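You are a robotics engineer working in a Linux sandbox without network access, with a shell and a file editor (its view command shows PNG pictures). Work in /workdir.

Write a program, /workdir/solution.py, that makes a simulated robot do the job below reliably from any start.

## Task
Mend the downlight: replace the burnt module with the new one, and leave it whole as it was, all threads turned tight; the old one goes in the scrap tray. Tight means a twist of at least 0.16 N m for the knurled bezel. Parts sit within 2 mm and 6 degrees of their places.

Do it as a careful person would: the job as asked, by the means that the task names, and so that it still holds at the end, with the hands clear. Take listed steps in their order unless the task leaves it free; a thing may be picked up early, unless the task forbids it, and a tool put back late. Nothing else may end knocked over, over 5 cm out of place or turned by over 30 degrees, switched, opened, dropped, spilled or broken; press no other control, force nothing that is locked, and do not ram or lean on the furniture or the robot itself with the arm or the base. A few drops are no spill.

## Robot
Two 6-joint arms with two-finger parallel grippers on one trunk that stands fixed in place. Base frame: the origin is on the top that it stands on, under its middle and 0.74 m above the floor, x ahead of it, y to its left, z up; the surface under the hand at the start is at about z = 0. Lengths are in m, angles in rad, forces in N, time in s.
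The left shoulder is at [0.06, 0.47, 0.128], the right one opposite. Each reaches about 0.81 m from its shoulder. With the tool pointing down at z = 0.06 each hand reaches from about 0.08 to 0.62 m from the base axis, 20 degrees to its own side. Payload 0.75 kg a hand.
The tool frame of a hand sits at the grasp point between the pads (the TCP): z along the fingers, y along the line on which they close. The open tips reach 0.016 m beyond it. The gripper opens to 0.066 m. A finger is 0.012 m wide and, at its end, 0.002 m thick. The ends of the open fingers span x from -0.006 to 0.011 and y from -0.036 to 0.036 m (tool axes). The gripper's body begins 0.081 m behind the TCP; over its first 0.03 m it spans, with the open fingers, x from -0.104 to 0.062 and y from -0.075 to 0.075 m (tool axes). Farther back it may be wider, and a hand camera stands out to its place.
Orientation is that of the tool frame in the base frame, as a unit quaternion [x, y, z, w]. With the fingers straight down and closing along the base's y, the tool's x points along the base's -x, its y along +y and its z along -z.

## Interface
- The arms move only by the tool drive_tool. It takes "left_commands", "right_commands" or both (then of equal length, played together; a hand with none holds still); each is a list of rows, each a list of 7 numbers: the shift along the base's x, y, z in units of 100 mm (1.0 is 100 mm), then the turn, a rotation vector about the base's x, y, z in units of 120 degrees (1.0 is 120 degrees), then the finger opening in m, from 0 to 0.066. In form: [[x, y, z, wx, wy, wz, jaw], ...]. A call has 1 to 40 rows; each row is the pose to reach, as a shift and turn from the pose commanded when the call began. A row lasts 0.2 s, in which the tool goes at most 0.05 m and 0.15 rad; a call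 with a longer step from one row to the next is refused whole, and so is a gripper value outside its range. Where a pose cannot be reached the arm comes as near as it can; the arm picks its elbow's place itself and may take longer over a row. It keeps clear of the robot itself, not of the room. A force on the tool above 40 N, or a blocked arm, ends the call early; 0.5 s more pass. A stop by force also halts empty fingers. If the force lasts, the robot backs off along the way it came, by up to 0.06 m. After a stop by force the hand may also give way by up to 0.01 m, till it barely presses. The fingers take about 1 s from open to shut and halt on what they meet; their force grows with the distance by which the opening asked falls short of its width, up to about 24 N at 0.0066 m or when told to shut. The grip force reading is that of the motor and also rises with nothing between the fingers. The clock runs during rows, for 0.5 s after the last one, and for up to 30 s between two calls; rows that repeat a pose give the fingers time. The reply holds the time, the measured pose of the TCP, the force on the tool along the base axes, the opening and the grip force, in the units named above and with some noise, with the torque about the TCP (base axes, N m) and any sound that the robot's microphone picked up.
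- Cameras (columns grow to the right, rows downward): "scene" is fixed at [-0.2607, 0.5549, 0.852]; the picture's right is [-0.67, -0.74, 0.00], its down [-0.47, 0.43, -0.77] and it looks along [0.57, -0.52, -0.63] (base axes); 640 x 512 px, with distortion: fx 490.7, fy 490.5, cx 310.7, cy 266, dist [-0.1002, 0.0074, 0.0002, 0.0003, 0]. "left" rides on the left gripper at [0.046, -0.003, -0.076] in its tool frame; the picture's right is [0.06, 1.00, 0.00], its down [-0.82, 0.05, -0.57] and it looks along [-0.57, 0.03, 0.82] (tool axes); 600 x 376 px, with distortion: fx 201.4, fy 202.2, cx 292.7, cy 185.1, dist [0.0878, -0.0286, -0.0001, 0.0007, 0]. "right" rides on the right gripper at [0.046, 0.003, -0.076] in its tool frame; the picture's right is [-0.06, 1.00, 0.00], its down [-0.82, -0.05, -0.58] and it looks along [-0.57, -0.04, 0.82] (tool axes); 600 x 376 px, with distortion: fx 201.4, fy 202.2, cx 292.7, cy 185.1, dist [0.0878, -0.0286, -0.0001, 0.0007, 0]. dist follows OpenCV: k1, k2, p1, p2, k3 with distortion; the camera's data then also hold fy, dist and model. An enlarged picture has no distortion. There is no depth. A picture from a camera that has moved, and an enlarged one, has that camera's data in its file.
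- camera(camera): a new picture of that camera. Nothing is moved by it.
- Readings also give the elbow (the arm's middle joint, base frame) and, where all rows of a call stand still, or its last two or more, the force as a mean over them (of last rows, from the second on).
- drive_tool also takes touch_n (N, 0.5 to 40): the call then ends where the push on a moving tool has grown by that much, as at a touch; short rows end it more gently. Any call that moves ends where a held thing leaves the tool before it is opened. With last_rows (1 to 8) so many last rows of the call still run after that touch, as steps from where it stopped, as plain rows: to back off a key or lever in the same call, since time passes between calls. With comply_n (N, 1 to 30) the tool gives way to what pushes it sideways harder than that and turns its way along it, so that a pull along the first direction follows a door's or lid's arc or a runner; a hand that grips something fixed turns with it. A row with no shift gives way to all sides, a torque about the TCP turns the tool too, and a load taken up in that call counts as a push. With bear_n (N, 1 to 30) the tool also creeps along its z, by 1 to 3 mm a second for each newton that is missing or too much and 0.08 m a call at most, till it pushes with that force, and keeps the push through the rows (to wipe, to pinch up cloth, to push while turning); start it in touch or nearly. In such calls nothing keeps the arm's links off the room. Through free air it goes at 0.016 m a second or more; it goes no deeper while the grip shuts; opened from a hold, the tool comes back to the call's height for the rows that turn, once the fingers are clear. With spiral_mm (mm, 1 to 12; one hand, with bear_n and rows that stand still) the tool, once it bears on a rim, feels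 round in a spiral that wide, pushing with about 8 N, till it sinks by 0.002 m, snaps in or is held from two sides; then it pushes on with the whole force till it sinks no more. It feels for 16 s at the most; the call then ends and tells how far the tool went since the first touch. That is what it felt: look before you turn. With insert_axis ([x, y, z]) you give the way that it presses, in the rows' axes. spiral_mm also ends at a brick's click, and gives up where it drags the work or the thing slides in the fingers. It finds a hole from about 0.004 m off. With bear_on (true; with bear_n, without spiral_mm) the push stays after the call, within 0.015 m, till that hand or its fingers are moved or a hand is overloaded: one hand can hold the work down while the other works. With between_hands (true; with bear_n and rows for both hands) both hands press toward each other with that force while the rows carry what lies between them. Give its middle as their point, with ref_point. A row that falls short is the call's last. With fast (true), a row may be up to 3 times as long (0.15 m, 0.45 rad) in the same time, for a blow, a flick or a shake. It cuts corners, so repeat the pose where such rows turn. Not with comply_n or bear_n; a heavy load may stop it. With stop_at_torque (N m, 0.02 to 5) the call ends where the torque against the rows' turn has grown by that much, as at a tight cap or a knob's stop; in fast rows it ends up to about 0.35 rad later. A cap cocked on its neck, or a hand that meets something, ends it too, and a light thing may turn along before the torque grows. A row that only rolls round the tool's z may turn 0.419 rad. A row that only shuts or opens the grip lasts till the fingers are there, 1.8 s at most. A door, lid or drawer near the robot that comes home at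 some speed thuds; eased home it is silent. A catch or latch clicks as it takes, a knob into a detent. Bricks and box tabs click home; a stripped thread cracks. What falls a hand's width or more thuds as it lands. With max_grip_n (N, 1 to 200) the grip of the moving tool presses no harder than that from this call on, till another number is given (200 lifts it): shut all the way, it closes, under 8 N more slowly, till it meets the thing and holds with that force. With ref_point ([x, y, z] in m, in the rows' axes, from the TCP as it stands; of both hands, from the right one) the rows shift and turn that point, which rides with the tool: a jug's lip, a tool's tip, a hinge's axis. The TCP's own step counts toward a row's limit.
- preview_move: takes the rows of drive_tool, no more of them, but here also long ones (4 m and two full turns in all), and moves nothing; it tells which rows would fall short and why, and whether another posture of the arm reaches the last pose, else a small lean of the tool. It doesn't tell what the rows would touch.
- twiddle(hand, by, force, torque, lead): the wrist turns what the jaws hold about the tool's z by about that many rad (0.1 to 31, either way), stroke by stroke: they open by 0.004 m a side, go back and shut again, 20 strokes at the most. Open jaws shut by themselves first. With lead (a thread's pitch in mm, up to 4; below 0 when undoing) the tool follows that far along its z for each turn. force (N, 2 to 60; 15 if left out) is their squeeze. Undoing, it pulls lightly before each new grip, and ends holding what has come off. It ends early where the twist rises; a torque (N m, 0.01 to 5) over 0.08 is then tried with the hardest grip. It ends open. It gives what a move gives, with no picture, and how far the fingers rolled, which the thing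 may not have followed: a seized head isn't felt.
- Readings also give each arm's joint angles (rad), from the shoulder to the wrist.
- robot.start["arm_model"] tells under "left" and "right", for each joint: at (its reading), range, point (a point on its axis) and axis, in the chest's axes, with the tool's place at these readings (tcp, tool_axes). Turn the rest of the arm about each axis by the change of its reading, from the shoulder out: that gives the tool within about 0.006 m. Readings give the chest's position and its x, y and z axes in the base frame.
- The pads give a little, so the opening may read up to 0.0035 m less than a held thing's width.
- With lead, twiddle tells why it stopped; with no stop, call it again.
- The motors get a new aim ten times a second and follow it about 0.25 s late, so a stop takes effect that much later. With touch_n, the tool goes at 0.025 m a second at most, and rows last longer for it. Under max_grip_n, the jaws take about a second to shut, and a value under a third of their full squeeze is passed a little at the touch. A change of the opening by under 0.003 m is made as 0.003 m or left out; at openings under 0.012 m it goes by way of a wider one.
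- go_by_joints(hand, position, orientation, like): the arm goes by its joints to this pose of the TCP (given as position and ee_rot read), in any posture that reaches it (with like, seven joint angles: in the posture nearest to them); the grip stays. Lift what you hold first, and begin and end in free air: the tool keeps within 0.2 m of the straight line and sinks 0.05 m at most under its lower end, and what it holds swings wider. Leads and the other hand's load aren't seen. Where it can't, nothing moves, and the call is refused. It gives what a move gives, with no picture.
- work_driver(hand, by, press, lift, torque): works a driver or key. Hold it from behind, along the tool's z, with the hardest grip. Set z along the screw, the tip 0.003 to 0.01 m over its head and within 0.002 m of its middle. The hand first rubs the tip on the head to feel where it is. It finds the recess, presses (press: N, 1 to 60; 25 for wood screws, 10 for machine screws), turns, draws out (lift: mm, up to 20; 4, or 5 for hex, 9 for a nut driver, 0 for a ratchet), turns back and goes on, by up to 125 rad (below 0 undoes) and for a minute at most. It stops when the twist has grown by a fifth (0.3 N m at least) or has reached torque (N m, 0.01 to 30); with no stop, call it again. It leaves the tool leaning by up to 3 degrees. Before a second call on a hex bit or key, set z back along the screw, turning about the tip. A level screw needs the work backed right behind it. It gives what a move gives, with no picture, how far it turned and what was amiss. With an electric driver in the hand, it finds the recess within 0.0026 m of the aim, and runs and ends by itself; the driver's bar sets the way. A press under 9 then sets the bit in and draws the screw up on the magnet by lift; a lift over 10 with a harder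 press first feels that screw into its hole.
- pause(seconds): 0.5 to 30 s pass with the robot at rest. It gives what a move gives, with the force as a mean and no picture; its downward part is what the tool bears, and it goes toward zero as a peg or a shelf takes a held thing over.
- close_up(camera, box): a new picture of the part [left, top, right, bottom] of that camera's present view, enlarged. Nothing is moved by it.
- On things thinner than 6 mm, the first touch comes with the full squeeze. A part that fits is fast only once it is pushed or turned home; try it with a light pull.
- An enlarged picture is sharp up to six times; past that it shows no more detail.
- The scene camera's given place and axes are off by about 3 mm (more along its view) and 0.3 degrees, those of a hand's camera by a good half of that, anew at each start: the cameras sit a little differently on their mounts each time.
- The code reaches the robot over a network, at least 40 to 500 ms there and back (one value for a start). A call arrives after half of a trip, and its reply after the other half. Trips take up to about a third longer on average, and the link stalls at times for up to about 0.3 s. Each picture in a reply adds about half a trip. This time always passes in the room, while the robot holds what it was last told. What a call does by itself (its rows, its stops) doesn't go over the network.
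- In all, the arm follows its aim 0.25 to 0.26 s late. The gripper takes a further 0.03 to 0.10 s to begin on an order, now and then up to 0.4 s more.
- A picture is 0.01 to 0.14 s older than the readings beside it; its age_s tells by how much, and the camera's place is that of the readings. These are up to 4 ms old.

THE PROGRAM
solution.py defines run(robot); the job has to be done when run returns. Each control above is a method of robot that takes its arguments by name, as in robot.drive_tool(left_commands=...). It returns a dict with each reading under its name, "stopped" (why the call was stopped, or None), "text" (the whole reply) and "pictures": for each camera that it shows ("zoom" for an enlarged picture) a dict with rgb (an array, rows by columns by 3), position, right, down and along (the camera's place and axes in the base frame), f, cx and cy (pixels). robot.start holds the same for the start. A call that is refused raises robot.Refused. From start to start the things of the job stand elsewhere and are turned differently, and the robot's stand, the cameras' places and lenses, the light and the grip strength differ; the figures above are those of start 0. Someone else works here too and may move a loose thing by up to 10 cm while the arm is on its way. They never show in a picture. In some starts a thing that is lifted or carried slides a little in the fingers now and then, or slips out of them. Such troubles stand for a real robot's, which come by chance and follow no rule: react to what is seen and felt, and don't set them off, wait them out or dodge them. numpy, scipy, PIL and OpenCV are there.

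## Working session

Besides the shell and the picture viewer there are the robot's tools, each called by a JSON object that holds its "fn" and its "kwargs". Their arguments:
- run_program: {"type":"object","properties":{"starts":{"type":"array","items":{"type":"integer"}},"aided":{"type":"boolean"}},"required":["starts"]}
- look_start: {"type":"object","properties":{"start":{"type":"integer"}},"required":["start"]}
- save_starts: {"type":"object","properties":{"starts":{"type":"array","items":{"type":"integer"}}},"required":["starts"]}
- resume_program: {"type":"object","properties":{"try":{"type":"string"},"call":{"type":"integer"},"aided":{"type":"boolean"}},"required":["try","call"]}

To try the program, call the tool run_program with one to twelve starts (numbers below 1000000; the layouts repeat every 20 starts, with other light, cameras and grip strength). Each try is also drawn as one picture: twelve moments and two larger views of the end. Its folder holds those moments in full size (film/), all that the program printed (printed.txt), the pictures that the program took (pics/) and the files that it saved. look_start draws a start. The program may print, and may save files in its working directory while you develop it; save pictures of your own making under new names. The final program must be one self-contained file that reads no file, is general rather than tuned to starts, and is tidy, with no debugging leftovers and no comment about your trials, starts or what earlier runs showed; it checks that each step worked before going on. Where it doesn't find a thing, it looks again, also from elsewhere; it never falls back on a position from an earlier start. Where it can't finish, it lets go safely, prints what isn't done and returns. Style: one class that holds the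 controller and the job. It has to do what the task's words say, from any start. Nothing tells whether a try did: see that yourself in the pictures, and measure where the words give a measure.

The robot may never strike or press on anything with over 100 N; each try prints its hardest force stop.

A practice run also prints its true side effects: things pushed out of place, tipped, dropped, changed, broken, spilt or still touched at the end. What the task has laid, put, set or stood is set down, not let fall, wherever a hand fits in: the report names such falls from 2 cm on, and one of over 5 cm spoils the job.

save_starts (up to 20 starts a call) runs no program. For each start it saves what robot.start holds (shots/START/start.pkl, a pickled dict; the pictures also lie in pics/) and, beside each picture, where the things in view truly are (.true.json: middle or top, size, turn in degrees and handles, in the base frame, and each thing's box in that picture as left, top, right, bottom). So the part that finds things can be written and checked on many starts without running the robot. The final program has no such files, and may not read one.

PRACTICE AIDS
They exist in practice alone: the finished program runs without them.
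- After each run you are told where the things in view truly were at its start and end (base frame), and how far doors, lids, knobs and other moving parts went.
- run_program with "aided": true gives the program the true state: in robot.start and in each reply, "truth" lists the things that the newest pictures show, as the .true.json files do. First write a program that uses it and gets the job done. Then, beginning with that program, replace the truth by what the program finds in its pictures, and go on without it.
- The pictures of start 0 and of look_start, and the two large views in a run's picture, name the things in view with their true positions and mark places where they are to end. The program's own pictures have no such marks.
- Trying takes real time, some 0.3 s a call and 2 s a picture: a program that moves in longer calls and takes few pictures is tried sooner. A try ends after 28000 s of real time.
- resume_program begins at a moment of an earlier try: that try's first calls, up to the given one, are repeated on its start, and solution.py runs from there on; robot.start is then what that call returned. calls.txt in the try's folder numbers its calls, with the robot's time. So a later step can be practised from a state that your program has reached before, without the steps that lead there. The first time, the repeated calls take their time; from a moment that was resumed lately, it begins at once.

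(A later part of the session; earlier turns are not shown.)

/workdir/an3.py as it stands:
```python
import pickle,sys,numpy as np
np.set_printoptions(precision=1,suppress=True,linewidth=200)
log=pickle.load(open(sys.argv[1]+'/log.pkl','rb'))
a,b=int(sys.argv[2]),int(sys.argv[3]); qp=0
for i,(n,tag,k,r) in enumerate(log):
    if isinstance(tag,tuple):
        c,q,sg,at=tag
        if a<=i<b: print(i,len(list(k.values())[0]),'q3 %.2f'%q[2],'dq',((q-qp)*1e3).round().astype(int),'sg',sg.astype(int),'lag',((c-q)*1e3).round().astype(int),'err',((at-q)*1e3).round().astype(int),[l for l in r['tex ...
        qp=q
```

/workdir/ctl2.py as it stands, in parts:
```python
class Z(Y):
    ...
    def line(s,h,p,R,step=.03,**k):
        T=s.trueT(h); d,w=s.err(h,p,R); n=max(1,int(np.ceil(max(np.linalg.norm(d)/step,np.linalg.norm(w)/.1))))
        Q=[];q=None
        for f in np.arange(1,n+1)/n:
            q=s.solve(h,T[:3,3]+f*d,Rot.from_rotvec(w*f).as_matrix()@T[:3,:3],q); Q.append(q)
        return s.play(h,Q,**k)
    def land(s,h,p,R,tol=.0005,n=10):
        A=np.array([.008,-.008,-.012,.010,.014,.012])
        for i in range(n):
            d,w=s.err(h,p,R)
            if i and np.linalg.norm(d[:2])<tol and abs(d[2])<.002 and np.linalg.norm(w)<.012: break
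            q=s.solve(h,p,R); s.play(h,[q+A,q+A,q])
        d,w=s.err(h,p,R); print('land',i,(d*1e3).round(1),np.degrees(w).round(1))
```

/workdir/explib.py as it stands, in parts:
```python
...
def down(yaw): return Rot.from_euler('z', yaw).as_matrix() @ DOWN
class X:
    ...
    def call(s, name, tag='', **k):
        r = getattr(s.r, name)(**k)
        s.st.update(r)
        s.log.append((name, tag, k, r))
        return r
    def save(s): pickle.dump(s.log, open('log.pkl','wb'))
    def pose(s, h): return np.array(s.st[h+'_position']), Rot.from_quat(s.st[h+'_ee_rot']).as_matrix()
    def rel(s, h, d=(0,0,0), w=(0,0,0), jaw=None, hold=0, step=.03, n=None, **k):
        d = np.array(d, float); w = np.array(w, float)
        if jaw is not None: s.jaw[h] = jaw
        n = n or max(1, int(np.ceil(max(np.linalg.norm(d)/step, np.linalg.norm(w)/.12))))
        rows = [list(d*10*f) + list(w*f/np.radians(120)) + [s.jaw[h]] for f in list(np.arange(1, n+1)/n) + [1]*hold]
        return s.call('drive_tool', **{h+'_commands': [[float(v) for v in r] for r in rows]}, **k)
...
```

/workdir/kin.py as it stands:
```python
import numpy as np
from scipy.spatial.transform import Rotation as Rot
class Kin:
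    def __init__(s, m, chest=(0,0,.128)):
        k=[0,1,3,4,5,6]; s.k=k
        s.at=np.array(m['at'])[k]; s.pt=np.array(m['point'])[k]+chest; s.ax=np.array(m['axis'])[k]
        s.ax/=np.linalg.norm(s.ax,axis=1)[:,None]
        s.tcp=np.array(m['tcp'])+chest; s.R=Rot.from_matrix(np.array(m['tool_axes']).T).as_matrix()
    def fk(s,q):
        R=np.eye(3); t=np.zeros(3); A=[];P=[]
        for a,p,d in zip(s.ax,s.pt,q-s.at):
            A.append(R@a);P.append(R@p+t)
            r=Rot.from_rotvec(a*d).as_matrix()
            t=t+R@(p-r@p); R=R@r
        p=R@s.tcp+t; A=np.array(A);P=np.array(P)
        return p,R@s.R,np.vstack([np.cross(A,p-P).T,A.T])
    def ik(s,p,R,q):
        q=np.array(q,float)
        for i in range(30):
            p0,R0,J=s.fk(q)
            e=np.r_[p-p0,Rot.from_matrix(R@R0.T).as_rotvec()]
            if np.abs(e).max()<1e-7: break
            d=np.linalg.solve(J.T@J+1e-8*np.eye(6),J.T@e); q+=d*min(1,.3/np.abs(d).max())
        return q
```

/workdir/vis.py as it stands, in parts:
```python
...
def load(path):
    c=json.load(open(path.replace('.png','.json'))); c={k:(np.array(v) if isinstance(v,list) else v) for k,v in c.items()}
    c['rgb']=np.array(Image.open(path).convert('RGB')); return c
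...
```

```bash
cd /workdir; python an3.py runs/011_start2 100 160 | cut -c1-150
```

```text
100 3 q3 0.49 dq [ 1  0 -9 -1  9  9] sg [-1  1  1 -1 -1 -1] lag [ -5  15 -14  -2  12 -10] err [  1   5 -15  -1   9  -3] ["left joints allow a turn abo
101 3 q3 0.46 dq [  0   3 -23  -2  12  -7] sg [-1  1  1 -1 -1 -1] lag [-6 10 14 -2 -5 -3] err [ 0 -1 13  0 -8  3] ["left joints allow a turn about the
102 3 q3 0.45 dq [ -5  12 -15   3  10  -2] sg [-1  1  1 -1 -1 -1] lag [  0   0  25  -2 -11  -1] err [  6 -10  24   0 -14   5] ["left joints allow a tu
103 3 q3 0.47 dq [  7 -15  20  -6 -15   5] sg [-1  1  1 -1 -1 -1] lag [-6 13  8  1  1 -5] err [ 0  2  7  3 -2  1] ["left joints allow a turn about the
104 3 q3 0.47 dq [-3 12  6  3 -6  0] sg [-1  1  1 -1 -1 -1] lag [-4  3 -1 -1 10 -5] err [ 1 -7 -2  1  7  1] ["left joints allow a turn about the tool'
105 3 q3 0.50 dq [  1  -2  22   0 -10  -3] sg [-1  1  1 -1 -1 -1] lag [ -4   2 -20  -1  18  -5] err [  1  -8 -21   1  15   2] ["left joints allow a tu
106 3 q3 0.48 dq [  2  -3 -21  -2  14   3] sg [-1  1  1 -1 -1 -1] lag [-7 10 -6  1  9 -6] err [-1 -1 -7  2  6  0] ["left joints allow a turn about the
107 3 q3 0.45 dq [ -2  -2 -24   5  14   0] sg [-1  1  1 -1 -1 -1] lag [-5 11 21 -4 -8 -7] err [  1   1  20  -3 -11  -1] ["left joints allow a turn abo
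108 3 q3 0.47 dq [ 0 -2 19 -1 -5 -1] sg [-1  1  1 -1 -1 -1] lag [-5  8  9 -3 -7 -5] err [  1  -2   8  -2 -10   1] ["left joints allow a turn about the
109 3 q3 0.49 dq [  0  -5  23   0 -21   0] sg [-1  1  1 -1 -1 -1] lag [ -6  14 -14  -2  15  -5] err [  0   4 -16  -1  12   2] ["left joints allow a tu
110 3 q3 0.49 dq [ 2  0 -2  0  3  3] sg [-1  1  1 -1 -1 -1] lag [ -7  21 -25  -3  19  -7] err [ -2  10 -26  -1  16  -1] ["left joints allow a turn abo
111 3 q3 0.45 dq [  4  -2 -40  -4  26   2] sg [-1  1  1 -1 -1 -1] lag [-11  15  30   1 -16  -9] err [ -5   5  29   2 -19  -3] ["left joints allow a tu
112 3 q3 0.47 dq [ -6  16  21   4 -12  -2] sg [-1  1  1 -1 -1 -1] lag [-4  2  0 -3  2 -8] err [ 2 -8 -2 -1 -1 -1] ["left joints allow a turn about the
113 1 q3 0.48 dq [  0  -7   9  -4 -10  -2] sg [ 0 -1  1  0 -1  0] lag [ -5 -24  33   2 -19  -5] err [  0 -13  32   4 -22   2] ["left joints allow a tu
114 1 q3 0.54 dq [  0 -32  59  -3 -39   0] sg [ 0 -1  1  0 -1  0] lag [-5 -7  9  5 -4 -5] err [ 0 10  8  3 -7  0] ["left joints allow a turn about the
115 1 q3 0.58 dq [  0  -6  35   3 -28   0] sg [ 0  0  1  1 -1  0] lag [-5 -6  0  4  4 -5] err [ 0  6 -1  2  1  0] ["left joints allow a turn about the
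116 1 q3 0.61 dq [  0   0  37   0 -33   0] sg [ 0  0  1  0 -1  0] lag [-5 -6 -7  3 12 -5] err [ 0  0 -8  0  9  0] ["left joints allow a turn about the
117 1 q3 0.64 dq [  0  -4  26   0 -14   0] sg [ 0  0  1  0 -1  0] lag [ -5  -2 -11   3   8  -5] err [  0   4 -12   0   5   0] ["left joints allow a tu
118 1 q3 0.69 dq [  0 -14  47   0 -35   0] sg [ 0  0  1  0 -1  0] lag [ -5  12 -29   3  19  -5] err [  0  14 -30   0  16   0] ["left joints allow a tu
119 1 q3 0.69 dq [0 0 3 0 4 0] sg [ 0  1 -1  1  0  0] lag [ -5  25 -15   7   8  -5] err [  0  10 -13   4  -4   0] ["left joints allow a turn about the
120 1 q3 0.71 dq [  0   0  18   0 -30   0] sg [ 0  1  1  0 -1  0] lag [-5 27 -9  4 13 -5] err [  0  10 -14   0  10   0] ["left joints allow a turn abo
121 1 q3 0.73 dq [  0   0  19   2 -19   0] sg [ 0  1  1  0 -1  0] lag [-5 25 -8  2 11 -5] err [  0   8 -12  -2   7   0] ["left joints allow a turn abo
122 1 q3 0.74 dq [  0   0  14   0 -16   0] sg [ 0  1  1  0 -1  0] lag [-5 26 -8  2 13 -5] err [  0   9 -11   0  10   0] ["left joints allow a turn abo
123 1 q3 0.71 dq [  0  12 -30   3  26   0] sg [ 0  1 -1  0  1  0] lag [-5 14  1 -1 -6 -5] err [ 0 -4  4 -3 -2  0] ["left joints allow a turn about the
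124 1 q3 0.70 dq [ 0  0 -5 -1  7  0] sg [ 0  0 -1 -1  1  0] lag [ -5  15 -11  -6   5  -5] err [ 0  0 -9 -2  9  0] ["left joints allow a turn about the
125 1 q3 0.67 dq [  0   2 -33  -5  27   0] sg [ 0  0 -1  0  1  0] lag [-5 13  3  1 -5 -5] err [ 0 -2  6  5 -3  0] ["left joints allow a turn about the
126 1 q3 0.66 dq [  0   2 -14   8  15   0] sg [ 0  0 -1  1  1  0] lag [-5 11 -7  0  1 -5] err [ 0 -2 -5 -4  4  0] ["left joints allow a turn about the
127 1 q3 0.61 dq [  0   3 -44  -7  33   0] sg [ 0  0 -1 -1  1  0] lag [ -5   8  12  -1 -12  -5] err [ 0 -3 15  2 -9  0] ["left joints allow a turn abo
128 1 q3 0.59 dq [  0  11 -21  -3  18   0] sg [ 0  1 -1  0  1  0] lag [-5 11  6  1 -6 -5] err [ 0 -6  8  3 -3  0] ["left joints allow a turn about the
129 1 q3 0.56 dq [ -1   0 -36   8  23   0] sg [ 0 -1 -1  1  1  0] lag [ -4 -22  22   1 -15  -5] err [  1  -5  24  -2 -12   0] ["left joints allow a tu
130 1 q3 0.53 dq [  0   0 -23   0  22   0] sg [ 0  0 -1  0  1  0] lag [ -4 -20  13   2 -11  -5] err [ 0  0 15  0 -7  0] ["left joints allow a turn abo
131 1 q3 0.52 dq [  0  19 -19  -1  18   0] sg [ 0  1 -1  0  1  0] lag [-4 10  0  3 -4 -5] err [ 0 -8  1  1 -1  0] ["left joints allow a turn about the
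132 1 q3 0.47 dq [  0   7 -49   0  33   0] sg [ 0  0 -1  0  1  0] lag [ -4   7  11   3 -12  -5] err [ 0 -7 12  0 -8  0] ["left joints allow a turn abo
133 3 q3 0.47 dq [ 5 -4  9 -5 -4  2] sg [-1  1  1 -1 -1 -1] lag [-9 20  1  1  2 -8] err [-3  3  0  4 -1 -2] ["left joints allow a turn about the tool'
134 3 q3 0.45 dq [ -5   9 -21  10  14  -3] sg [-1  1  1 -1 -1 -1] lag [ -4   8  25  -8 -13  -5] err [  2  -9  23  -5 -16   1] ["left joints allow a tu
135 1 q3 0.53 dq [  3 -24  75 -12 -57  -2] sg [ 1 -1  1 -1 -1  0] lag [  6 -22  23   1 -10  -4] err [  0  -5  20   4 -12   2] ["left joints allow a tu
136 1 q3 0.61 dq [  2 -19  82   5 -58   7] sg [ 0 -1  1  1 -1  1] lag [  4 -13  -4   3   6   6] err [-2  5 -8  1  4 -1] ["left joints allow a turn abo
137 1 q3 0.66 dq [ -4  -6  45   5 -38   0] sg [-1 -1  1  0 -1  0] lag [ -5 -16   4  -2   0   6] err [ 1  1  0 -5 -1  0] ["left joints allow a turn abo
138 1 q3 0.71 dq [  0 -10  56  -2 -46   3] sg [ 0  0  1 -1 -1  0] lag [ -6  -7 -14  -5  12   3] err [  0  10 -18  -2  10  -3] ["left joints allow a tu
139 1 q3 0.75 dq [  0  -2  38  -3 -36  -7] sg [ 0  1  1  0 -1 -1] lag [ -6  26 -17   0  14  -6] err [  0   9 -21   3  13   1] ["left joints allow a tu
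140 1 q3 0.69 dq [  0  23 -62   0  43   0] sg [ 0  1 -1  0  1  0] lag [-6  6 -2  0  4 -6] err [  0 -12   1   0   5   0] ["left joints allow a turn abo
141 1 q3 0.65 dq [ -1 -14 -37   0  42  -1] sg [ 0 -1 -1  0  1  0] lag [ -5 -13  -1   0  -3  -5] err [ 1  5  2  0 -3  1] ["left joints allow a turn abo
142 1 q3 0.60 dq [ -2  15 -47   2  39  -2] sg [ 0  1 -1  0  1  0] lag [-3 17 -7 -2  1 -3] err [ 2  0 -3 -2  2  2] ["left joints allow a turn about the
143 1 q3 0.52 dq [  0  25 -80   0  57   0] sg [ 1  1 -1  0  1  0] lag [ 10   3  18  -2 -13  -3] err [  4 -14  22   0 -12   0] ["left joints allow a tu
144 1 q3 0.45 dq [  7  17 -75   0  54  -2] sg [ 1  1 -1  0  1  0] lag [  3   4  26  -2 -17  -1] err [ -3 -12  29   0 -16   2] ["left joints allow a tu
145 3 q3 0.44 dq [ 0 -1 -6 -4  4  7] sg [-1  1  1 -1 -1 -1] lag [ -8   9  27   0 -13  -8] err [ -2  -8  24   2 -15  -2] ["left joints allow a turn abo
146 3 q3 0.47 dq [ -2  -7  32   2 -18  -2] sg [-1  1  1 -1 -1 -1] lag [-7 16  0 -2  3 -6] err [-1  0 -6  0  4  0] ["left joints allow a turn about the
147 3 q3 0.48 dq [ -3 -11   5   3  -1  -5] sg [-1  1  1 -1 -1 -1] lag [-5 20  9 -5 -5  0] err [ 2  4  3 -2 -4  6] ["left joints allow a turn about the
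148 3 q3 0.48 dq [-2  9  0  0  0  0] sg [-1  1  1 -1 -1 -1] lag [-2 17 -4 -6  4  0] err [ 5  1 -9 -3  4  6] ["left joints allow a turn about the tool'
149 3 q3 0.46 dq [  3   7 -17  -8  10   2] sg [-1  1  1 -1 -1 -1] lag [-5  9 12  1 -8 -3] err [ 1 -7  7  3 -8  3] ["left joints allow a turn about the
150 3 q3 0.51 dq [  2 -18  47   5 -29   5] sg [-1  1  1 -1 -1 -1] lag [ -7  27 -32  -3  19  -6] err [  0  11 -37   0  20   0] ["left joints allow a tu
151 3 q3 0.48 dq [  2  14 -32  -3  12   0] sg [-1  1  1 -1 -1 -1] lag [-10  13  -2   0   9  -8] err [-4 -4 -7  3  9 -2] ["left joints allow a turn abo
152 3 q3 0.50 dq [-4 -8 18  8 -2  0] sg [-1  1  1 -1 -1 -1] lag [ -4  19 -15  -7   7  -7] err [  2   2 -19  -4   7  -1] ["left joints allow a turn abo
153 3 q3 0.50 dq [  2  -4   8  -3 -12  -2] sg [-1  1  1 -1 -1 -1] lag [ -8  24 -24  -3  19  -6] err [ -1   7 -28   0  20   0] ["left joints allow a tu
154 3 q3 0.44 dq [ -2  21 -64   3  42   2] sg [-1  1  1 -1 -1 -1] lag [ -5   5  34  -7 -18  -9] err [  1 -11  29  -5 -18  -3] ["left joints allow a tu
155 4 q3 0.49 dq [  0 -28  54  -8 -42  -2] sg [ 0 -1  1 -1 -1  0] lag [ -6 -21  54   1 -30  -6] err [  0  -5  49   3 -29   2] ["left joints allow a tu
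156 7 q3 0.62 dq [  0 -36 129   1 -91  -1] sg [ 0 -1  1  1 -1  0] lag [ -6   0 -13   5  16  -5] err [  0  17 -19   3  17   1] ["left joints allow a tu
157 5 q3 0.66 dq [  0  10  37   7 -28   0] sg [ 0  1  1  0 -1  0] lag [-6 19 -6 -4  4 -5] err [  0   2 -11  -7   5   0] ["left joints allow a turn abo
158 3 q3 0.68 dq [  0  -2  24  -5 -30   0] sg [ 0 -1  1 -1 -1  0] lag [ -6 -23  22  -2 -11  -5] err [  0  -6  17   0 -10   0] ["left joints allow a tu
159 4 q3 0.73 dq [  0 -10  51   0 -41   0] sg [ 0 -1  1  0 -1  0] lag [ -6 -12   3  -3   0  -5] err [ 0  5 -2  0  0  0] ["left joints allow a turn abo
```

```bash
cd /workdir; cat > e8.py <<'E'
def run(robot):
    x = Z(robot); h='right'; K=x.K[h]
    try:
      for P in (np.array([.3,-.15,.12]),np.array([.367,0,.13])):
        R=down(0); x.line(h,P,R); x.land(h,P,R,n=2)
        r=robot.preview_move(right_commands=[[0,0,.05,0,0,0,.066]]); print(r['text'])
        def cyc(name,D,n=6):
            q=x.q(h); p0,R0,_=K.fk(q); rows=[]
            for d in D:
                if len(d)==6: p1,R1,_=K.fk(q+d); rows.append([float(v) for v in np.r_[(p1-p0)*10,Rot.from_matrix(R1@R0.T).as_rotvec()/np.radians(120),.066]])
                else: rows.append([float(v) for v in np.r_[np.array(d)*10,0,0,0,.066]])
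            ps=[];qs=[]
            for i in range(n):
                x.call('drive_tool',right_commands=rows); ps.append(x.pose(h)[0]); qs.append(x.q(h))
            print(name,'p',((np.array(ps)-ps[-1])*1e3).round(1).tolist(),'q ptp',(np.ptp(qs[1:],axis=0)*1e3).round())
        A=np.array([.02,-.03,-.028,.014,.018,.026])
        cyc('A',[A,A,0*A]); cyc('A slow',[A,A,.6*A,.3*A,0*A]); cyc('A hold',[A,A,0*A,0*A,0*A]); cyc('z',[(0,0,.015),(0,0,.015),(0,0,0)])
        for ax in (0,1,2):
            o=[]; 
            for i in range(3): x.rel(h,-np.eye(3)[ax]*.004)
            p0=x.pose(h)[0]
            for i in range(12):
                x.rel(h,-np.eye(3)[ax]*.0005); o.append((x.q(h)*1e3).round().astype(int))
            print('stair',ax,(np.array(o)-o[0]).T.tolist(),((x.pose(h)[0]-p0)*1e3).round(1))
            x.rel(h,np.eye(3)[ax]*.018)
    finally: x.save()
E
cat explib.py kin.py vis.py const0.py ctl.py ctl2.py e8.py > solution.py
```

```text
(no output)
```

{"fn": "run_program", "kwargs": {"starts": [2], "aided": true}}

```text
start 2: the program ran to its end; ended at 145 s after 152 calls; force stops 0; side effects: none; picture: runs/012_start2/film.png
truly, at the start (base frame, m): new module middle [0.09, -0.259, 0.008], turned 104.0 degrees; frosted lens middle [0.267, -0.1, 0.091], turned -90.0 degrees; knurled bezel middle [0.267, -0.1, 0.074], turned -90.0 degrees; scrap tray top [0.257, 0.185, 0.004], turned -87.0 degrees; leaflet middle [0.481, -0.191, 0.133], turned -99.0 degrees; scrap tray middle [0.257, 0.185, 0.018], turned -87.0 degrees
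truly, at the end (base frame, m): new module middle [0.09, -0.259, 0.008], turned 104.0 degrees; frosted lens middle [0.267, -0.1, 0.091], turned -90.0 degrees; knurled bezel middle [0.267, -0.1, 0.074], turned -90.0 degrees; scrap tray top [0.257, 0.185, 0.004], turned -87.0 degrees; leaflet middle [0.481, -0.191, 0.133], turned -99.0 degrees; scrap tray middle [0.257, 0.185, 0.018], turned -87.0 degrees
, 0.2, -0.2], [0.0, 0.0, 0.0]] q ptp [1. 5. 7. 0. 5. 0.]
stair 0 [[0, 2, 2, 2, 2, 2, 2, 2, 3, 3, 3, 5], [0, -2, -2, -3, -5, -7, -8, -8, -8, -8, -10, -10], [0, 2, 2, 7, 9, 12, 12, 12, 12, 14, 14, 14], [0, 0, -2, -2, -2, -2, -2, -2, -4, -4, -4, -4], [0, -3, -3, -5, -7, -9, -9, -9, -9, -9, -9, -9], [0, 2, 2, 4, 4, 6, 6, 6, 9, 9, 11, 13]] [-3.  -1.8  0.2]
stair 1 [[0, 0, 0, -2, -2, -2, -3, -3, -3, -5, -5, -7], [0, -1, -1, -3, -5, -5, -7, -12, -12, -14, -14, -14], [0, 2, 2, 5, 5, 7, 7, 12, 12, 16, 16, 18], [0, 0, 0, 0, 0, 0, 0, 0, 0, 0, 0, 0], [0, 0, 0, 0, 0, 0, 0, 0, 0, -2, -2, -3], [0, 0, 0, -2, -2, -2, -4, -4, -4, -6, -6, -7]] [-0.5 -5.9  0.8]
stair 2 [[0, 0, 0, 2, 2, 2, 2, 2, 2, 2, 2, 2], [0, 0, 4, 6, 6, 6, 7, 9, 9, 11, 11, 11], [0, 0, 2, 2, 2, 2, 2, 2, 5, 5, 5, 5], [0, 0, 0, 0, 0, 0, 0, 0, 0, 2, 2, 2], [0, 0, -2, -4, -4, -6, -7, -9, -12, -12, -12, -16], [0, 0, 0, 0, 0, 0, 0, 0, 0, 0, 0, 0]] [ 0.5  1.1 -6.4]
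land 1 [ 1.2 -1.  -2.7] [ 0.   0.5 -0.1]
every row is in reach
A p [[0.6, 0.3, -4.6], [-0.1, -0.5, -1.2], [-1.2, -0.7, -4.5], [0.7, -2.3, -4.7], [0.4, -0.8, 0.5], [0.0, 0.0, 0.0]] q ptp [ 6. 23. 59.  3. 37.  3.]
A slow p [[-0.4, 0.5, 0.5], [-0.3, 0.3, 1.2], [0.8, 0.3, 1.5], [0.3, 0.2, 4.5], [-0.2, 1.1, 4.1], [0.0, 0.0, 0.0]] q ptp [ 2. 13. 28.  2. 19.  4.]
A hold p [[0.9, 0.3, -2.0], [1.2, 0.2, -0.7], [1.8, -1.5, -6.2], [-0.7, -1.0, -9.2], [-0.1, -0.2, -0.9], [0.0, 0.0, 0.0]] q ptp [ 5. 17. 40.  5. 19.  5.]
z p [[-0.9, -0.3, 1.8], [-0.4, 0.1, 0.8], [-0.2, 0.3, 1.2], [-0.4, -0.1, 0.6], [0.1, 0.3, 0.1], [0.0, 0.0, 0.0]] q ptp [ 2.  7. 12.  0.  3.  2.]
stair 0 [[0, 0, 0, 1, 3, 5, 5, 5, 5, 7, 7, 7], [0, -5, -5, -7, -7, -7, -12, -12, -19, -25, -25, -25], [0, 8, 12, 12, 12, 12, 22, 22, 34, 40, 41, 41], [0, -1, -1, -1, -1, -1, -1, -1, -1, -1, -1, -1], [0, -5, -5, -3, -3, -5, -9, -10, -16, -17, -17, -17], [0, 1, 1, 3, 3, 5, 5, 5, 7, 8, 8, 8]] [-6.4 -0.4  0.7]
stair 1 [[0, -2, -2, -2, -4, -4, -4, -4, -6, -6, -6, -6], [0, -3, -9, -12, -16, -16, -17, -21, -24, -26, -28, -30], [0, 7, 16, 21, 27, 27, 30, 34, 41, 46, 51, 53], [0, 0, 0, 0, 0, 0, 0, 0, 0, 0, 0, 0], [0, -3, -7, -10, -12, -12, -12, -14, -16, -19, -21, -21], [0, -2, -2, -2, -3, -3, -3, -3, -5, -5, -5, -5]] [-0.1 -5.5  0.4]
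stair 2 [[0, 0, 0, 0, 0, 0, 0, 0, 0, 0, 0, 0], [0, 0, -2, -2, -2, -2, -2, -2, -2, -2, -4, -4], [0, 0, 0, 0, 0, 6, 11, 11, 27, 28, 28, 28], [0, 0, 0, 0, 0, 0, 0, 0, 0, 0, 0, 0], [0, -2, -4, -4, -4, -9, -11, -11, -23, -23, -23, -23], [0, 0, 2, 2, 2, 2, 2, 2, 2, 2, 2, 2]] [-0.2 -0.1 -6.9]
```

```bash
cd /workdir; d=$(ls -d runs/* | tail -1); echo $d; head -5 $d/printed.txt
```

```text
runs/012_start2
land 1 [-0.8  0.9  1. ] [ 0.  -0.1  0.1]
every row is in reach
A p [[-0.4, -0.8, -0.8], [-0.7, -0.2, -0.4], [0.1, -1.4, -0.1], [0.3, 0.1, 0.9], [1.7, -1.3, -0.7], [0.0, 0.0, 0.0]] q ptp [7. 4. 7. 3. 5. 9.]
A slow p [[0.1, 0.4, -1.7], [1.1, -0.2, -1.9], [-0.3, 0.3, -1.3], [0.9, 0.1, -0.4], [-0.6, 0.3, -0.8], [0.0, 0.0, 0.0]] q ptp [4. 6. 4. 4. 2. 4.]
A hold p [[1.1, -1.1, -1.5], [0.9, 0.7, -0.2], [-0.7, 0.4, -1.3], [-0.6, 0.2, -2.0], [-0.2, -0.7, -0.7], [0.0, 0.0, 0.0]] q ptp [6. 4. 9. 5. 5. 7.]
```

```bash
cd /workdir; cat > an4.py <<'E'
import pickle,sys,numpy as np
from kin import *
np.set_printoptions(precision=1,suppress=True,linewidth=200)
log=pickle.load(open('runs/012_start2/log.pkl','rb'))
pp=0;o=[]
for i,(n,tag,k,r) in enumerate(log):
    p=np.array(r['right_position']); rows=k['right_commands']
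    if len(rows)==1 and abs(np.abs(rows[0][:3]).max()-.005)<1e-9: o.append(((p-pp)*1e3).round(1).tolist())
    elif o: print(o); o=[]
    pp=p
log=pickle.load(open('runs/005_start0/log.pkl','rb'))
rows={}
for n,tag,k,r in log:
    if n!='drive_tool' : continue
    p=np.array(r['right_position'])
    if not isinstance(tag,str): rows.setdefault(np.abs(tag).argmax(),[]).append(float((np.linalg.norm(p-pp)*1e3).round(1)))
    pp=p
for j in rows: print(j,rows[j])
E
python an4.py; head -8 runs/012_start2/printed.txt | tail -3; tail -3 runs/012_start2/calls.txt
```

```text
[[-0.8, -0.4, 0.2], [-0.1, 0.0, 0.0], [0.0, 0.0, 0.0], [-0.5, -0.4, -0.2], [-0.3, -0.4, -0.1], [-0.2, -0.4, -0.1], [0.0, 0.0, 0.0], [-0.2, -0.1, 0.1], [-0.1, 0.0, 0.1], [-0.1, -0.1, 0.0], [-0.3, 0.1, 0.2], [-0.4, -0.1, 0.0]]
[[0.0, -1.0, -0.1], [-0.4, -0.4, 0.2], [0.0, -0.1, 0.0], [0.3, -1.0, 0.3], [-0.2, -0.3, 0.3], [-0.1, -0.1, 0.0], [0.4, -0.6, 0.3], [-0.9, -0.9, 0.6], [0.0, -0.1, 0.0], [0.1, -0.5, -0.4], [0.0, -0.1, 0.0], [0.3, -0.8, -0.4]]
[[0.3, 0.2, -0.6], [-0.1, -0.1, -0.2], [-0.3, -0.2, -1.5], [0.1, 0.2, -0.4], [0.0, 0.0, -0.1], [0.2, 0.1, -0.7], [0.1, 0.2, -0.5], [-0.1, 0.4, -0.3], [0.2, 0.0, -1.1], [-0.2, -0.1, -0.7], [0.0, 0.0, -0.1], [0.3, 0.4, -0.2]]
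[[-0.4, 0.1, -0.4], [-0.9, -0.2, 0.0], [-0.4, 0.1, 0.1], [-0.9, 0.0, 0.1], [-0.5, 0.3, 0.2], [-0.6, 0.6, 0.1], [-0.2, -0.8, 0.0], [-0.1, -0.1, 0.0], [-1.0, -0.2, -0.4], [-1.3, -0.2, 0.8], [-0.1, 0.0, 0.1], [0.0, 0.0, 0.1]]
[[0.2, -0.5, 0.0], [0.1, -0.7, 0.0], [-0.1, -0.7, 0.0], [0.0, -0.7, -0.1], [0.0, -0.5, 0.3], [-0.1, -0.1, 0.2], [0.0, -0.5, 0.2], [0.0, -0.4, 0.4], [0.0, -0.5, 0.1], [-0.2, -0.3, -0.8], [-0.1, -0.4, 0.1], [0.1, -0.2, 0.0]]
[[0.0, -0.1, 0.0], [0.1, 0.4, 0.1], [0.0, 0.0, 0.0], [0.0, 0.0, 0.1], [0.0, 0.1, 0.0], [0.2, 0.2, -1.8], [-0.1, 0.1, -1.2], [0.0, 0.0, 0.1], [-0.3, -0.8, -4.7], [-0.1, 0.0, 0.2], [0.0, 0.1, 0.1], [0.0, -0.1, 0.2]]
0 [0.6, 0.8, 0.1, 0.9, 1.5, 1.3, 1.3, 1.3, 0.0, 0.0, 0.1, 0.5, 1.1, 1.3, 1.7, 1.3, 1.8, 1.9, 0.3, 1.6, 1.7, 1.5, 1.5, 1.4, 0.0, 0.0, 0.6, 0.1, 0.9, 1.4, 1.0, 1.9, 1.3, 1.0, 2.4, 1.4, 1.4, 1.5, 1.8, 1.3, 0.4, 0.2, 0.0, 1.2, 0.9, 2.6, 1.3, 0.3]
1 [1.2, 0.4, 0.6, 2.7, 1.0, 0.4, 2.0, 1.1, 0.5, 0.3, 1.5, 0.1, 0.2, 1.6, 1.4, 0.2, 0.7, 0.3, 1.8, 4.4, 0.2, 0.6, 2.6, 2.3, 0.9, 0.5, 0.0, 0.2, 0.7, 0.6, 0.1, 2.5, 0.4, 0.9, 0.9, 1.2, 3.1, 0.9, 3.0, 0.5, 0.1, 0.0, 0.7, 0.9, 0.3, 0.8, 1.7, 0.2]
2 [0.4, 0.3, 0.9, 0.6, 0.7, 1.4, 0.8, 2.8, 1.0, 0.7, 1.8, 1.2, 0.6, 0.7, 2.5, 0.7, 2.3, 0.9, 0.8, 0.3, 1.5, 1.1, 2.2, 1.2, 0.3, 0.3, 0.4, 0.8, 0.3, 2.8, 0.3, 1.9, 0.1, 1.4, 1.6, 2.1, 0.2, 1.5, 1.3, 1.3, 0.1, 0.6, 0.3, 0.4, 2.0, 0.3, 1.3, 1.5]
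3 [0.1, 0.1, 1.6, 0.2, 0.1, 1.6, 0.2, 1.6, 0.2, 1.8, 0.2, 1.4, 0.0, 0.1, 1.7, 0.6, 0.0, 1.4, 0.2, 1.6, 0.7, 0.2, 1.1, 0.1, 0.0, 0.1, 0.1, 0.7, 1.7, 0.1, 0.1, 2.2, 0.1, 1.5, 0.1, 0.1, 1.3, 0.1, 0.1, 1.9, 0.1, 1.1, 0.1, 0.1, 1.3, 0.0, 1.0, 0.0]
4 [2.3, 0.1, 0.1, 0.1, 2.2, 0.2, 0.3, 1.7, 0.1, 1.8, 0.1, 0.1, 2.0, 0.1, 0.1, 1.8, 0.1, 0.0, 1.1, 0.4, 0.1, 2.3, 0.1, 0.1, 0.0, 0.0, 0.0, 1.7, 0.0, 1.8, 0.1, 1.1, 0.2, 0.0, 0.6, 0.3, 1.9, 0.1, 0.1, 1.6, 0.0, 0.2, 1.7, 0.0, 0.1, 1.8, 0.1, 0.0]
5 [2.1, 0.2, 0.1, 0.1, 1.8, 0.0, 0.1, 0.1, 0.1, 0.0, 0.2, 0.0, 0.1, 0.1, 0.1, 0.0, 0.0, 0.0, 0.0, 0.0, 0.0, 0.0, 0.7, 0.1, 0.1, 0.1, 0.1, 0.0, 0.0, 0.0, 0.1, 0.0, 0.2, 0.1, 0.1, 0.1, 0.1, 1.9, 0.2, 0.2, 0.0, 0.2, 0.0, 0.1, 0.1, 0.1, 0.2, 0.1]
z p [[-1.9, -0.7, -0.4], [-1.2, -0.7, 0.4], [-0.8, -1.0, 0.4], [-1.2, -1.0, -0.5], [0.1, 0.2, -0.2], [0.0, 0.0, 0.0]] q ptp [1. 5. 7. 0. 5. 0.]
stair 0 [[0, 2, 2, 2, 2, 2, 2, 2, 3, 3, 3, 5], [0, -2, -2, -3, -5, -7, -8, -8, -8, -8, -10, -10], [0, 2, 2, 7, 9, 12, 12, 12, 12, 14, 14, 14], [0, 0, -2, -2, -2, -2, -2, -2, -4, -4, -4, -4], [0, -3, -3, -5, -7, -9, -9, -9, -9, -9, -9, -9], [0, 2, 2, 4, 4, 6, 6, 6, 9, 9, 11, 13]] [-3.  -1.8  0.2]
stair 1 [[0, 0, 0, -2, -2, -2, -3, -3, -3, -5, -5, -7], [0, -1, -1, -3, -5, -5, -7, -12, -12, -14, -14, -14], [0, 2, 2, 5, 5, 7, 7, 12, 12, 16, 16, 18], [0, 0, 0, 0, 0, 0, 0, 0, 0, 0, 0, 0], [0, 0, 0, 0, 0, 0, 0, 0, 0, -2, -2, -3], [0, 0, 0, -2, -2, -2, -4, -4, -4, -6, -6, -7]] [-0.5 -5.9  0.8]
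150 143.9 s drive_tool
151 144.6 s drive_tool
152 145.4 s drive_tool
```

```bash
cd /workdir && ls -la && wc -l *.py && cat explib.py kin.py
```

```text
total 148
drwxr-xr-x  7 agent agent  4096 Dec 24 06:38 .
drwxr-xr-x 22 root  root   4096 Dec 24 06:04 ..
-rw-r--r--  1 agent agent   686 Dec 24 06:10 an1.py
-rw-r--r--  1 agent agent  1272 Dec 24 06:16 an2.py
-rw-r--r--  1 agent agent   597 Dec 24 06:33 an3.py
-rw-r--r--  1 agent agent   734 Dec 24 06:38 an4.py
-rw-r--r--  1 agent agent  2548 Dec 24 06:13 ba.py
-rw-r--r--  1 agent agent  1657 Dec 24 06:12 ba1.py
-rw-r--r--  1 agent agent  1882 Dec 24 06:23 const0.py
-rw-r--r--  1 agent agent  2314 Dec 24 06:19 ctl.py
-rw-r--r--  1 agent agent  2457 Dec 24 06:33 ctl2.py
-rw-r--r--  1 agent agent   886 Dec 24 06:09 e1.py
-rw-r--r--  1 agent agent   602 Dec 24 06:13 e2.py
-rw-r--r--  1 agent agent  1217 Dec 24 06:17 e3.py
-rw-r--r--  1 agent agent   798 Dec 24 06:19 e4.py
-rw-r--r--  1 agent agent   804 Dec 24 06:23 e5.py
-rw-r--r--  1 agent agent  1255 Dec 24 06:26 e6.py
-rw-r--r--  1 agent agent   812 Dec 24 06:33 e7.py
-rw-r--r--  1 agent agent  1486 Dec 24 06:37 e8.py
-rw-r--r--  1 agent agent  2248 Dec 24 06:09 explib.py
-rw-r--r--  1 agent agent     0 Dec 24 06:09 head.py
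-rw-r--r--  1 agent agent  1057 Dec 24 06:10 kin.py
drwxr-xr-x  2 agent agent  4096 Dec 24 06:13 mine
-rw-r--r--  1 agent agent   520 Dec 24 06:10 mont.py
drwxr-xr-x  2 agent agent  4096 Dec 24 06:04 pics
drwxr-xr-x 13 agent agent  4096 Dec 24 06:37 runs
drwxr-xr-x 22 agent agent  4096 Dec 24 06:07 shots
-rw-r--r--  1 agent agent 20368 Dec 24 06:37 solution.py
drwxr-xr-x  3 agent agent  4096 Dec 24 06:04 start0
-rw-r--r--  1 agent agent   586 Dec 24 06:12 t1.py
-rw-r--r--  1 agent agent   686 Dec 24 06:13 t2.py
-rw-r--r--  1 agent agent  8924 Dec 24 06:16 vis.py
   15 an1.py
   23 an2.py
    9 an3.py
   18 an4.py
   45 ba.py
   25 ba1.py
    3 const0.py
   36 ctl.py
   43 ctl2.py
   21 e1.py
   14 e2.py
   22 e3.py
   15 e4.py
   15 e5.py
   19 e6.py
   17 e7.py
   26 e8.py
   40 explib.py
    0 head.py
   24 kin.py
   10 mont.py
  333 solution.py
   11 t1.py
   13 t2.py
  161 vis.py
  958 total
import numpy as np, pickle, cv2
from scipy.spatial.transform import Rotation as Rot
np.set_printoptions(precision=4, suppress=True, linewidth=160)
DOWN = np.array([[-1.,0,0],[0,1,0],[0,0,-1]])
def down(yaw): return Rot.from_euler('z', yaw).as_matrix() @ DOWN
class X:
    def __init__(s, robot):
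        s.r = robot; s.st = dict(robot.start); s.log = []; s.jaw = {h: s.st.get(h+'_grip_width', .066) for h in ('left','right')}
    def call(s, name, tag='', **k):
        r = getattr(s.r, name)(**k)
        s.st.update(r)
        s.log.append((name, tag, k, r))
        return r
    def save(s): pickle.dump(s.log, open('log.pkl','wb'))
    def pose(s, h): return np.array(s.st[h+'_position']), Rot.from_quat(s.st[h+'_ee_rot']).as_matrix()
    def rel(s, h, d=(0,0,0), w=(0,0,0), jaw=None, hold=0, step=.03, n=None, **k):
        d = np.array(d, float); w = np.array(w, float)
        if jaw is not None: s.jaw[h] = jaw
        n = n or max(1, int(np.ceil(max(np.linalg.norm(d)/step, np.linalg.norm(w)/.12))))
        rows = [list(d*10*f) + list(w*f/np.radians(120)) + [s.jaw[h]] for f in list(np.arange(1, n+1)/n) + [1]*hold]
        return s.call('drive_tool', **{h+'_commands': [[float(v) for v in r] for r in rows]}, **k)
    def err(s, h, p, R):
        p0, R0 = s.pose(h)
        return np.array(p)-p0, Rot.from_matrix(R @ R0.T).as_rotvec()
    def go(s, h, p, R, it=1, verbose=True, **k):
        for i in range(it):
            d, w = s.err(h, p, R)
            s.rel(h, d, w, **k)
            d, w = s.err(h, p, R)
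            if verbose: print('  go', i, 'err mm', (d*1e3).round(1), 'deg', np.degrees(w).round(2), s.st[h+'_contact_force'], s.st['stopped'])
    def pic(s, cam, tag=''): return s.call('camera', tag, camera=cam)['pictures'][cam]
    def zoom(s, cam, box, tag=''): return s.call('close_up', tag, camera=cam, box=[int(b) for b in box])['pictures']['zoom']
def project(c, P):
    P = np.atleast_2d(P) - c['position']
    x, y, z = P@c['right'], P@c['down'], P@c['along']
    x, y = x/z, y/z
    if 'dist' in c:
        k1,k2,p1,p2,k3 = c['dist']; r2 = x*x+y*y; g = 1+k1*r2+k2*r2**2+k3*r2**3
        x, y = x*g+2*p1*x*y+p2*(r2+2*x*x), y*g+p1*(r2+2*y*y)+2*p2*x*y
    return np.c_[c['f']*x+c['cx'], c.get('fy', c['f'])*y+c['cy']]
import numpy as np
from scipy.spatial.transform import Rotation as Rot
class Kin:
    def __init__(s, m, chest=(0,0,.128)):
        k=[0,1,3,4,5,6]; s.k=k
        s.at=np.array(m['at'])[k]; s.pt=np.array(m['point'])[k]+chest; s.ax=np.array(m['axis'])[k]
        s.ax/=np.linalg.norm(s.ax,axis=1)[:,None]
        s.tcp=np.array(m['tcp'])+chest; s.R=Rot.from_matrix(np.array(m['tool_axes']).T).as_matrix()
    def fk(s,q):
        R=np.eye(3); t=np.zeros(3); A=[];P=[]
        for a,p,d in zip(s.ax,s.pt,q-s.at):
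            A.append(R@a);P.append(R@p+t)
            r=Rot.from_rotvec(a*d).as_matrix()
            t=t+R@(p-r@p); R=R@r
        p=R@s.tcp+t; A=np.array(A);P=np.array(P)
        return p,R@s.R,np.vstack([np.cross(A,p-P).T,A.T])
    def ik(s,p,R,q):
        q=np.array(q,float)
        for i in range(30):
            p0,R0,J=s.fk(q)
            e=np.r_[p-p0,Rot.from_matrix(R@R0.T).as_rotvec()]
            if np.abs(e).max()<1e-7: break
            d=np.linalg.solve(J.T@J+1e-8*np.eye(6),J.T@e); q+=d*min(1,.3/np.abs(d).max())
        return q
```

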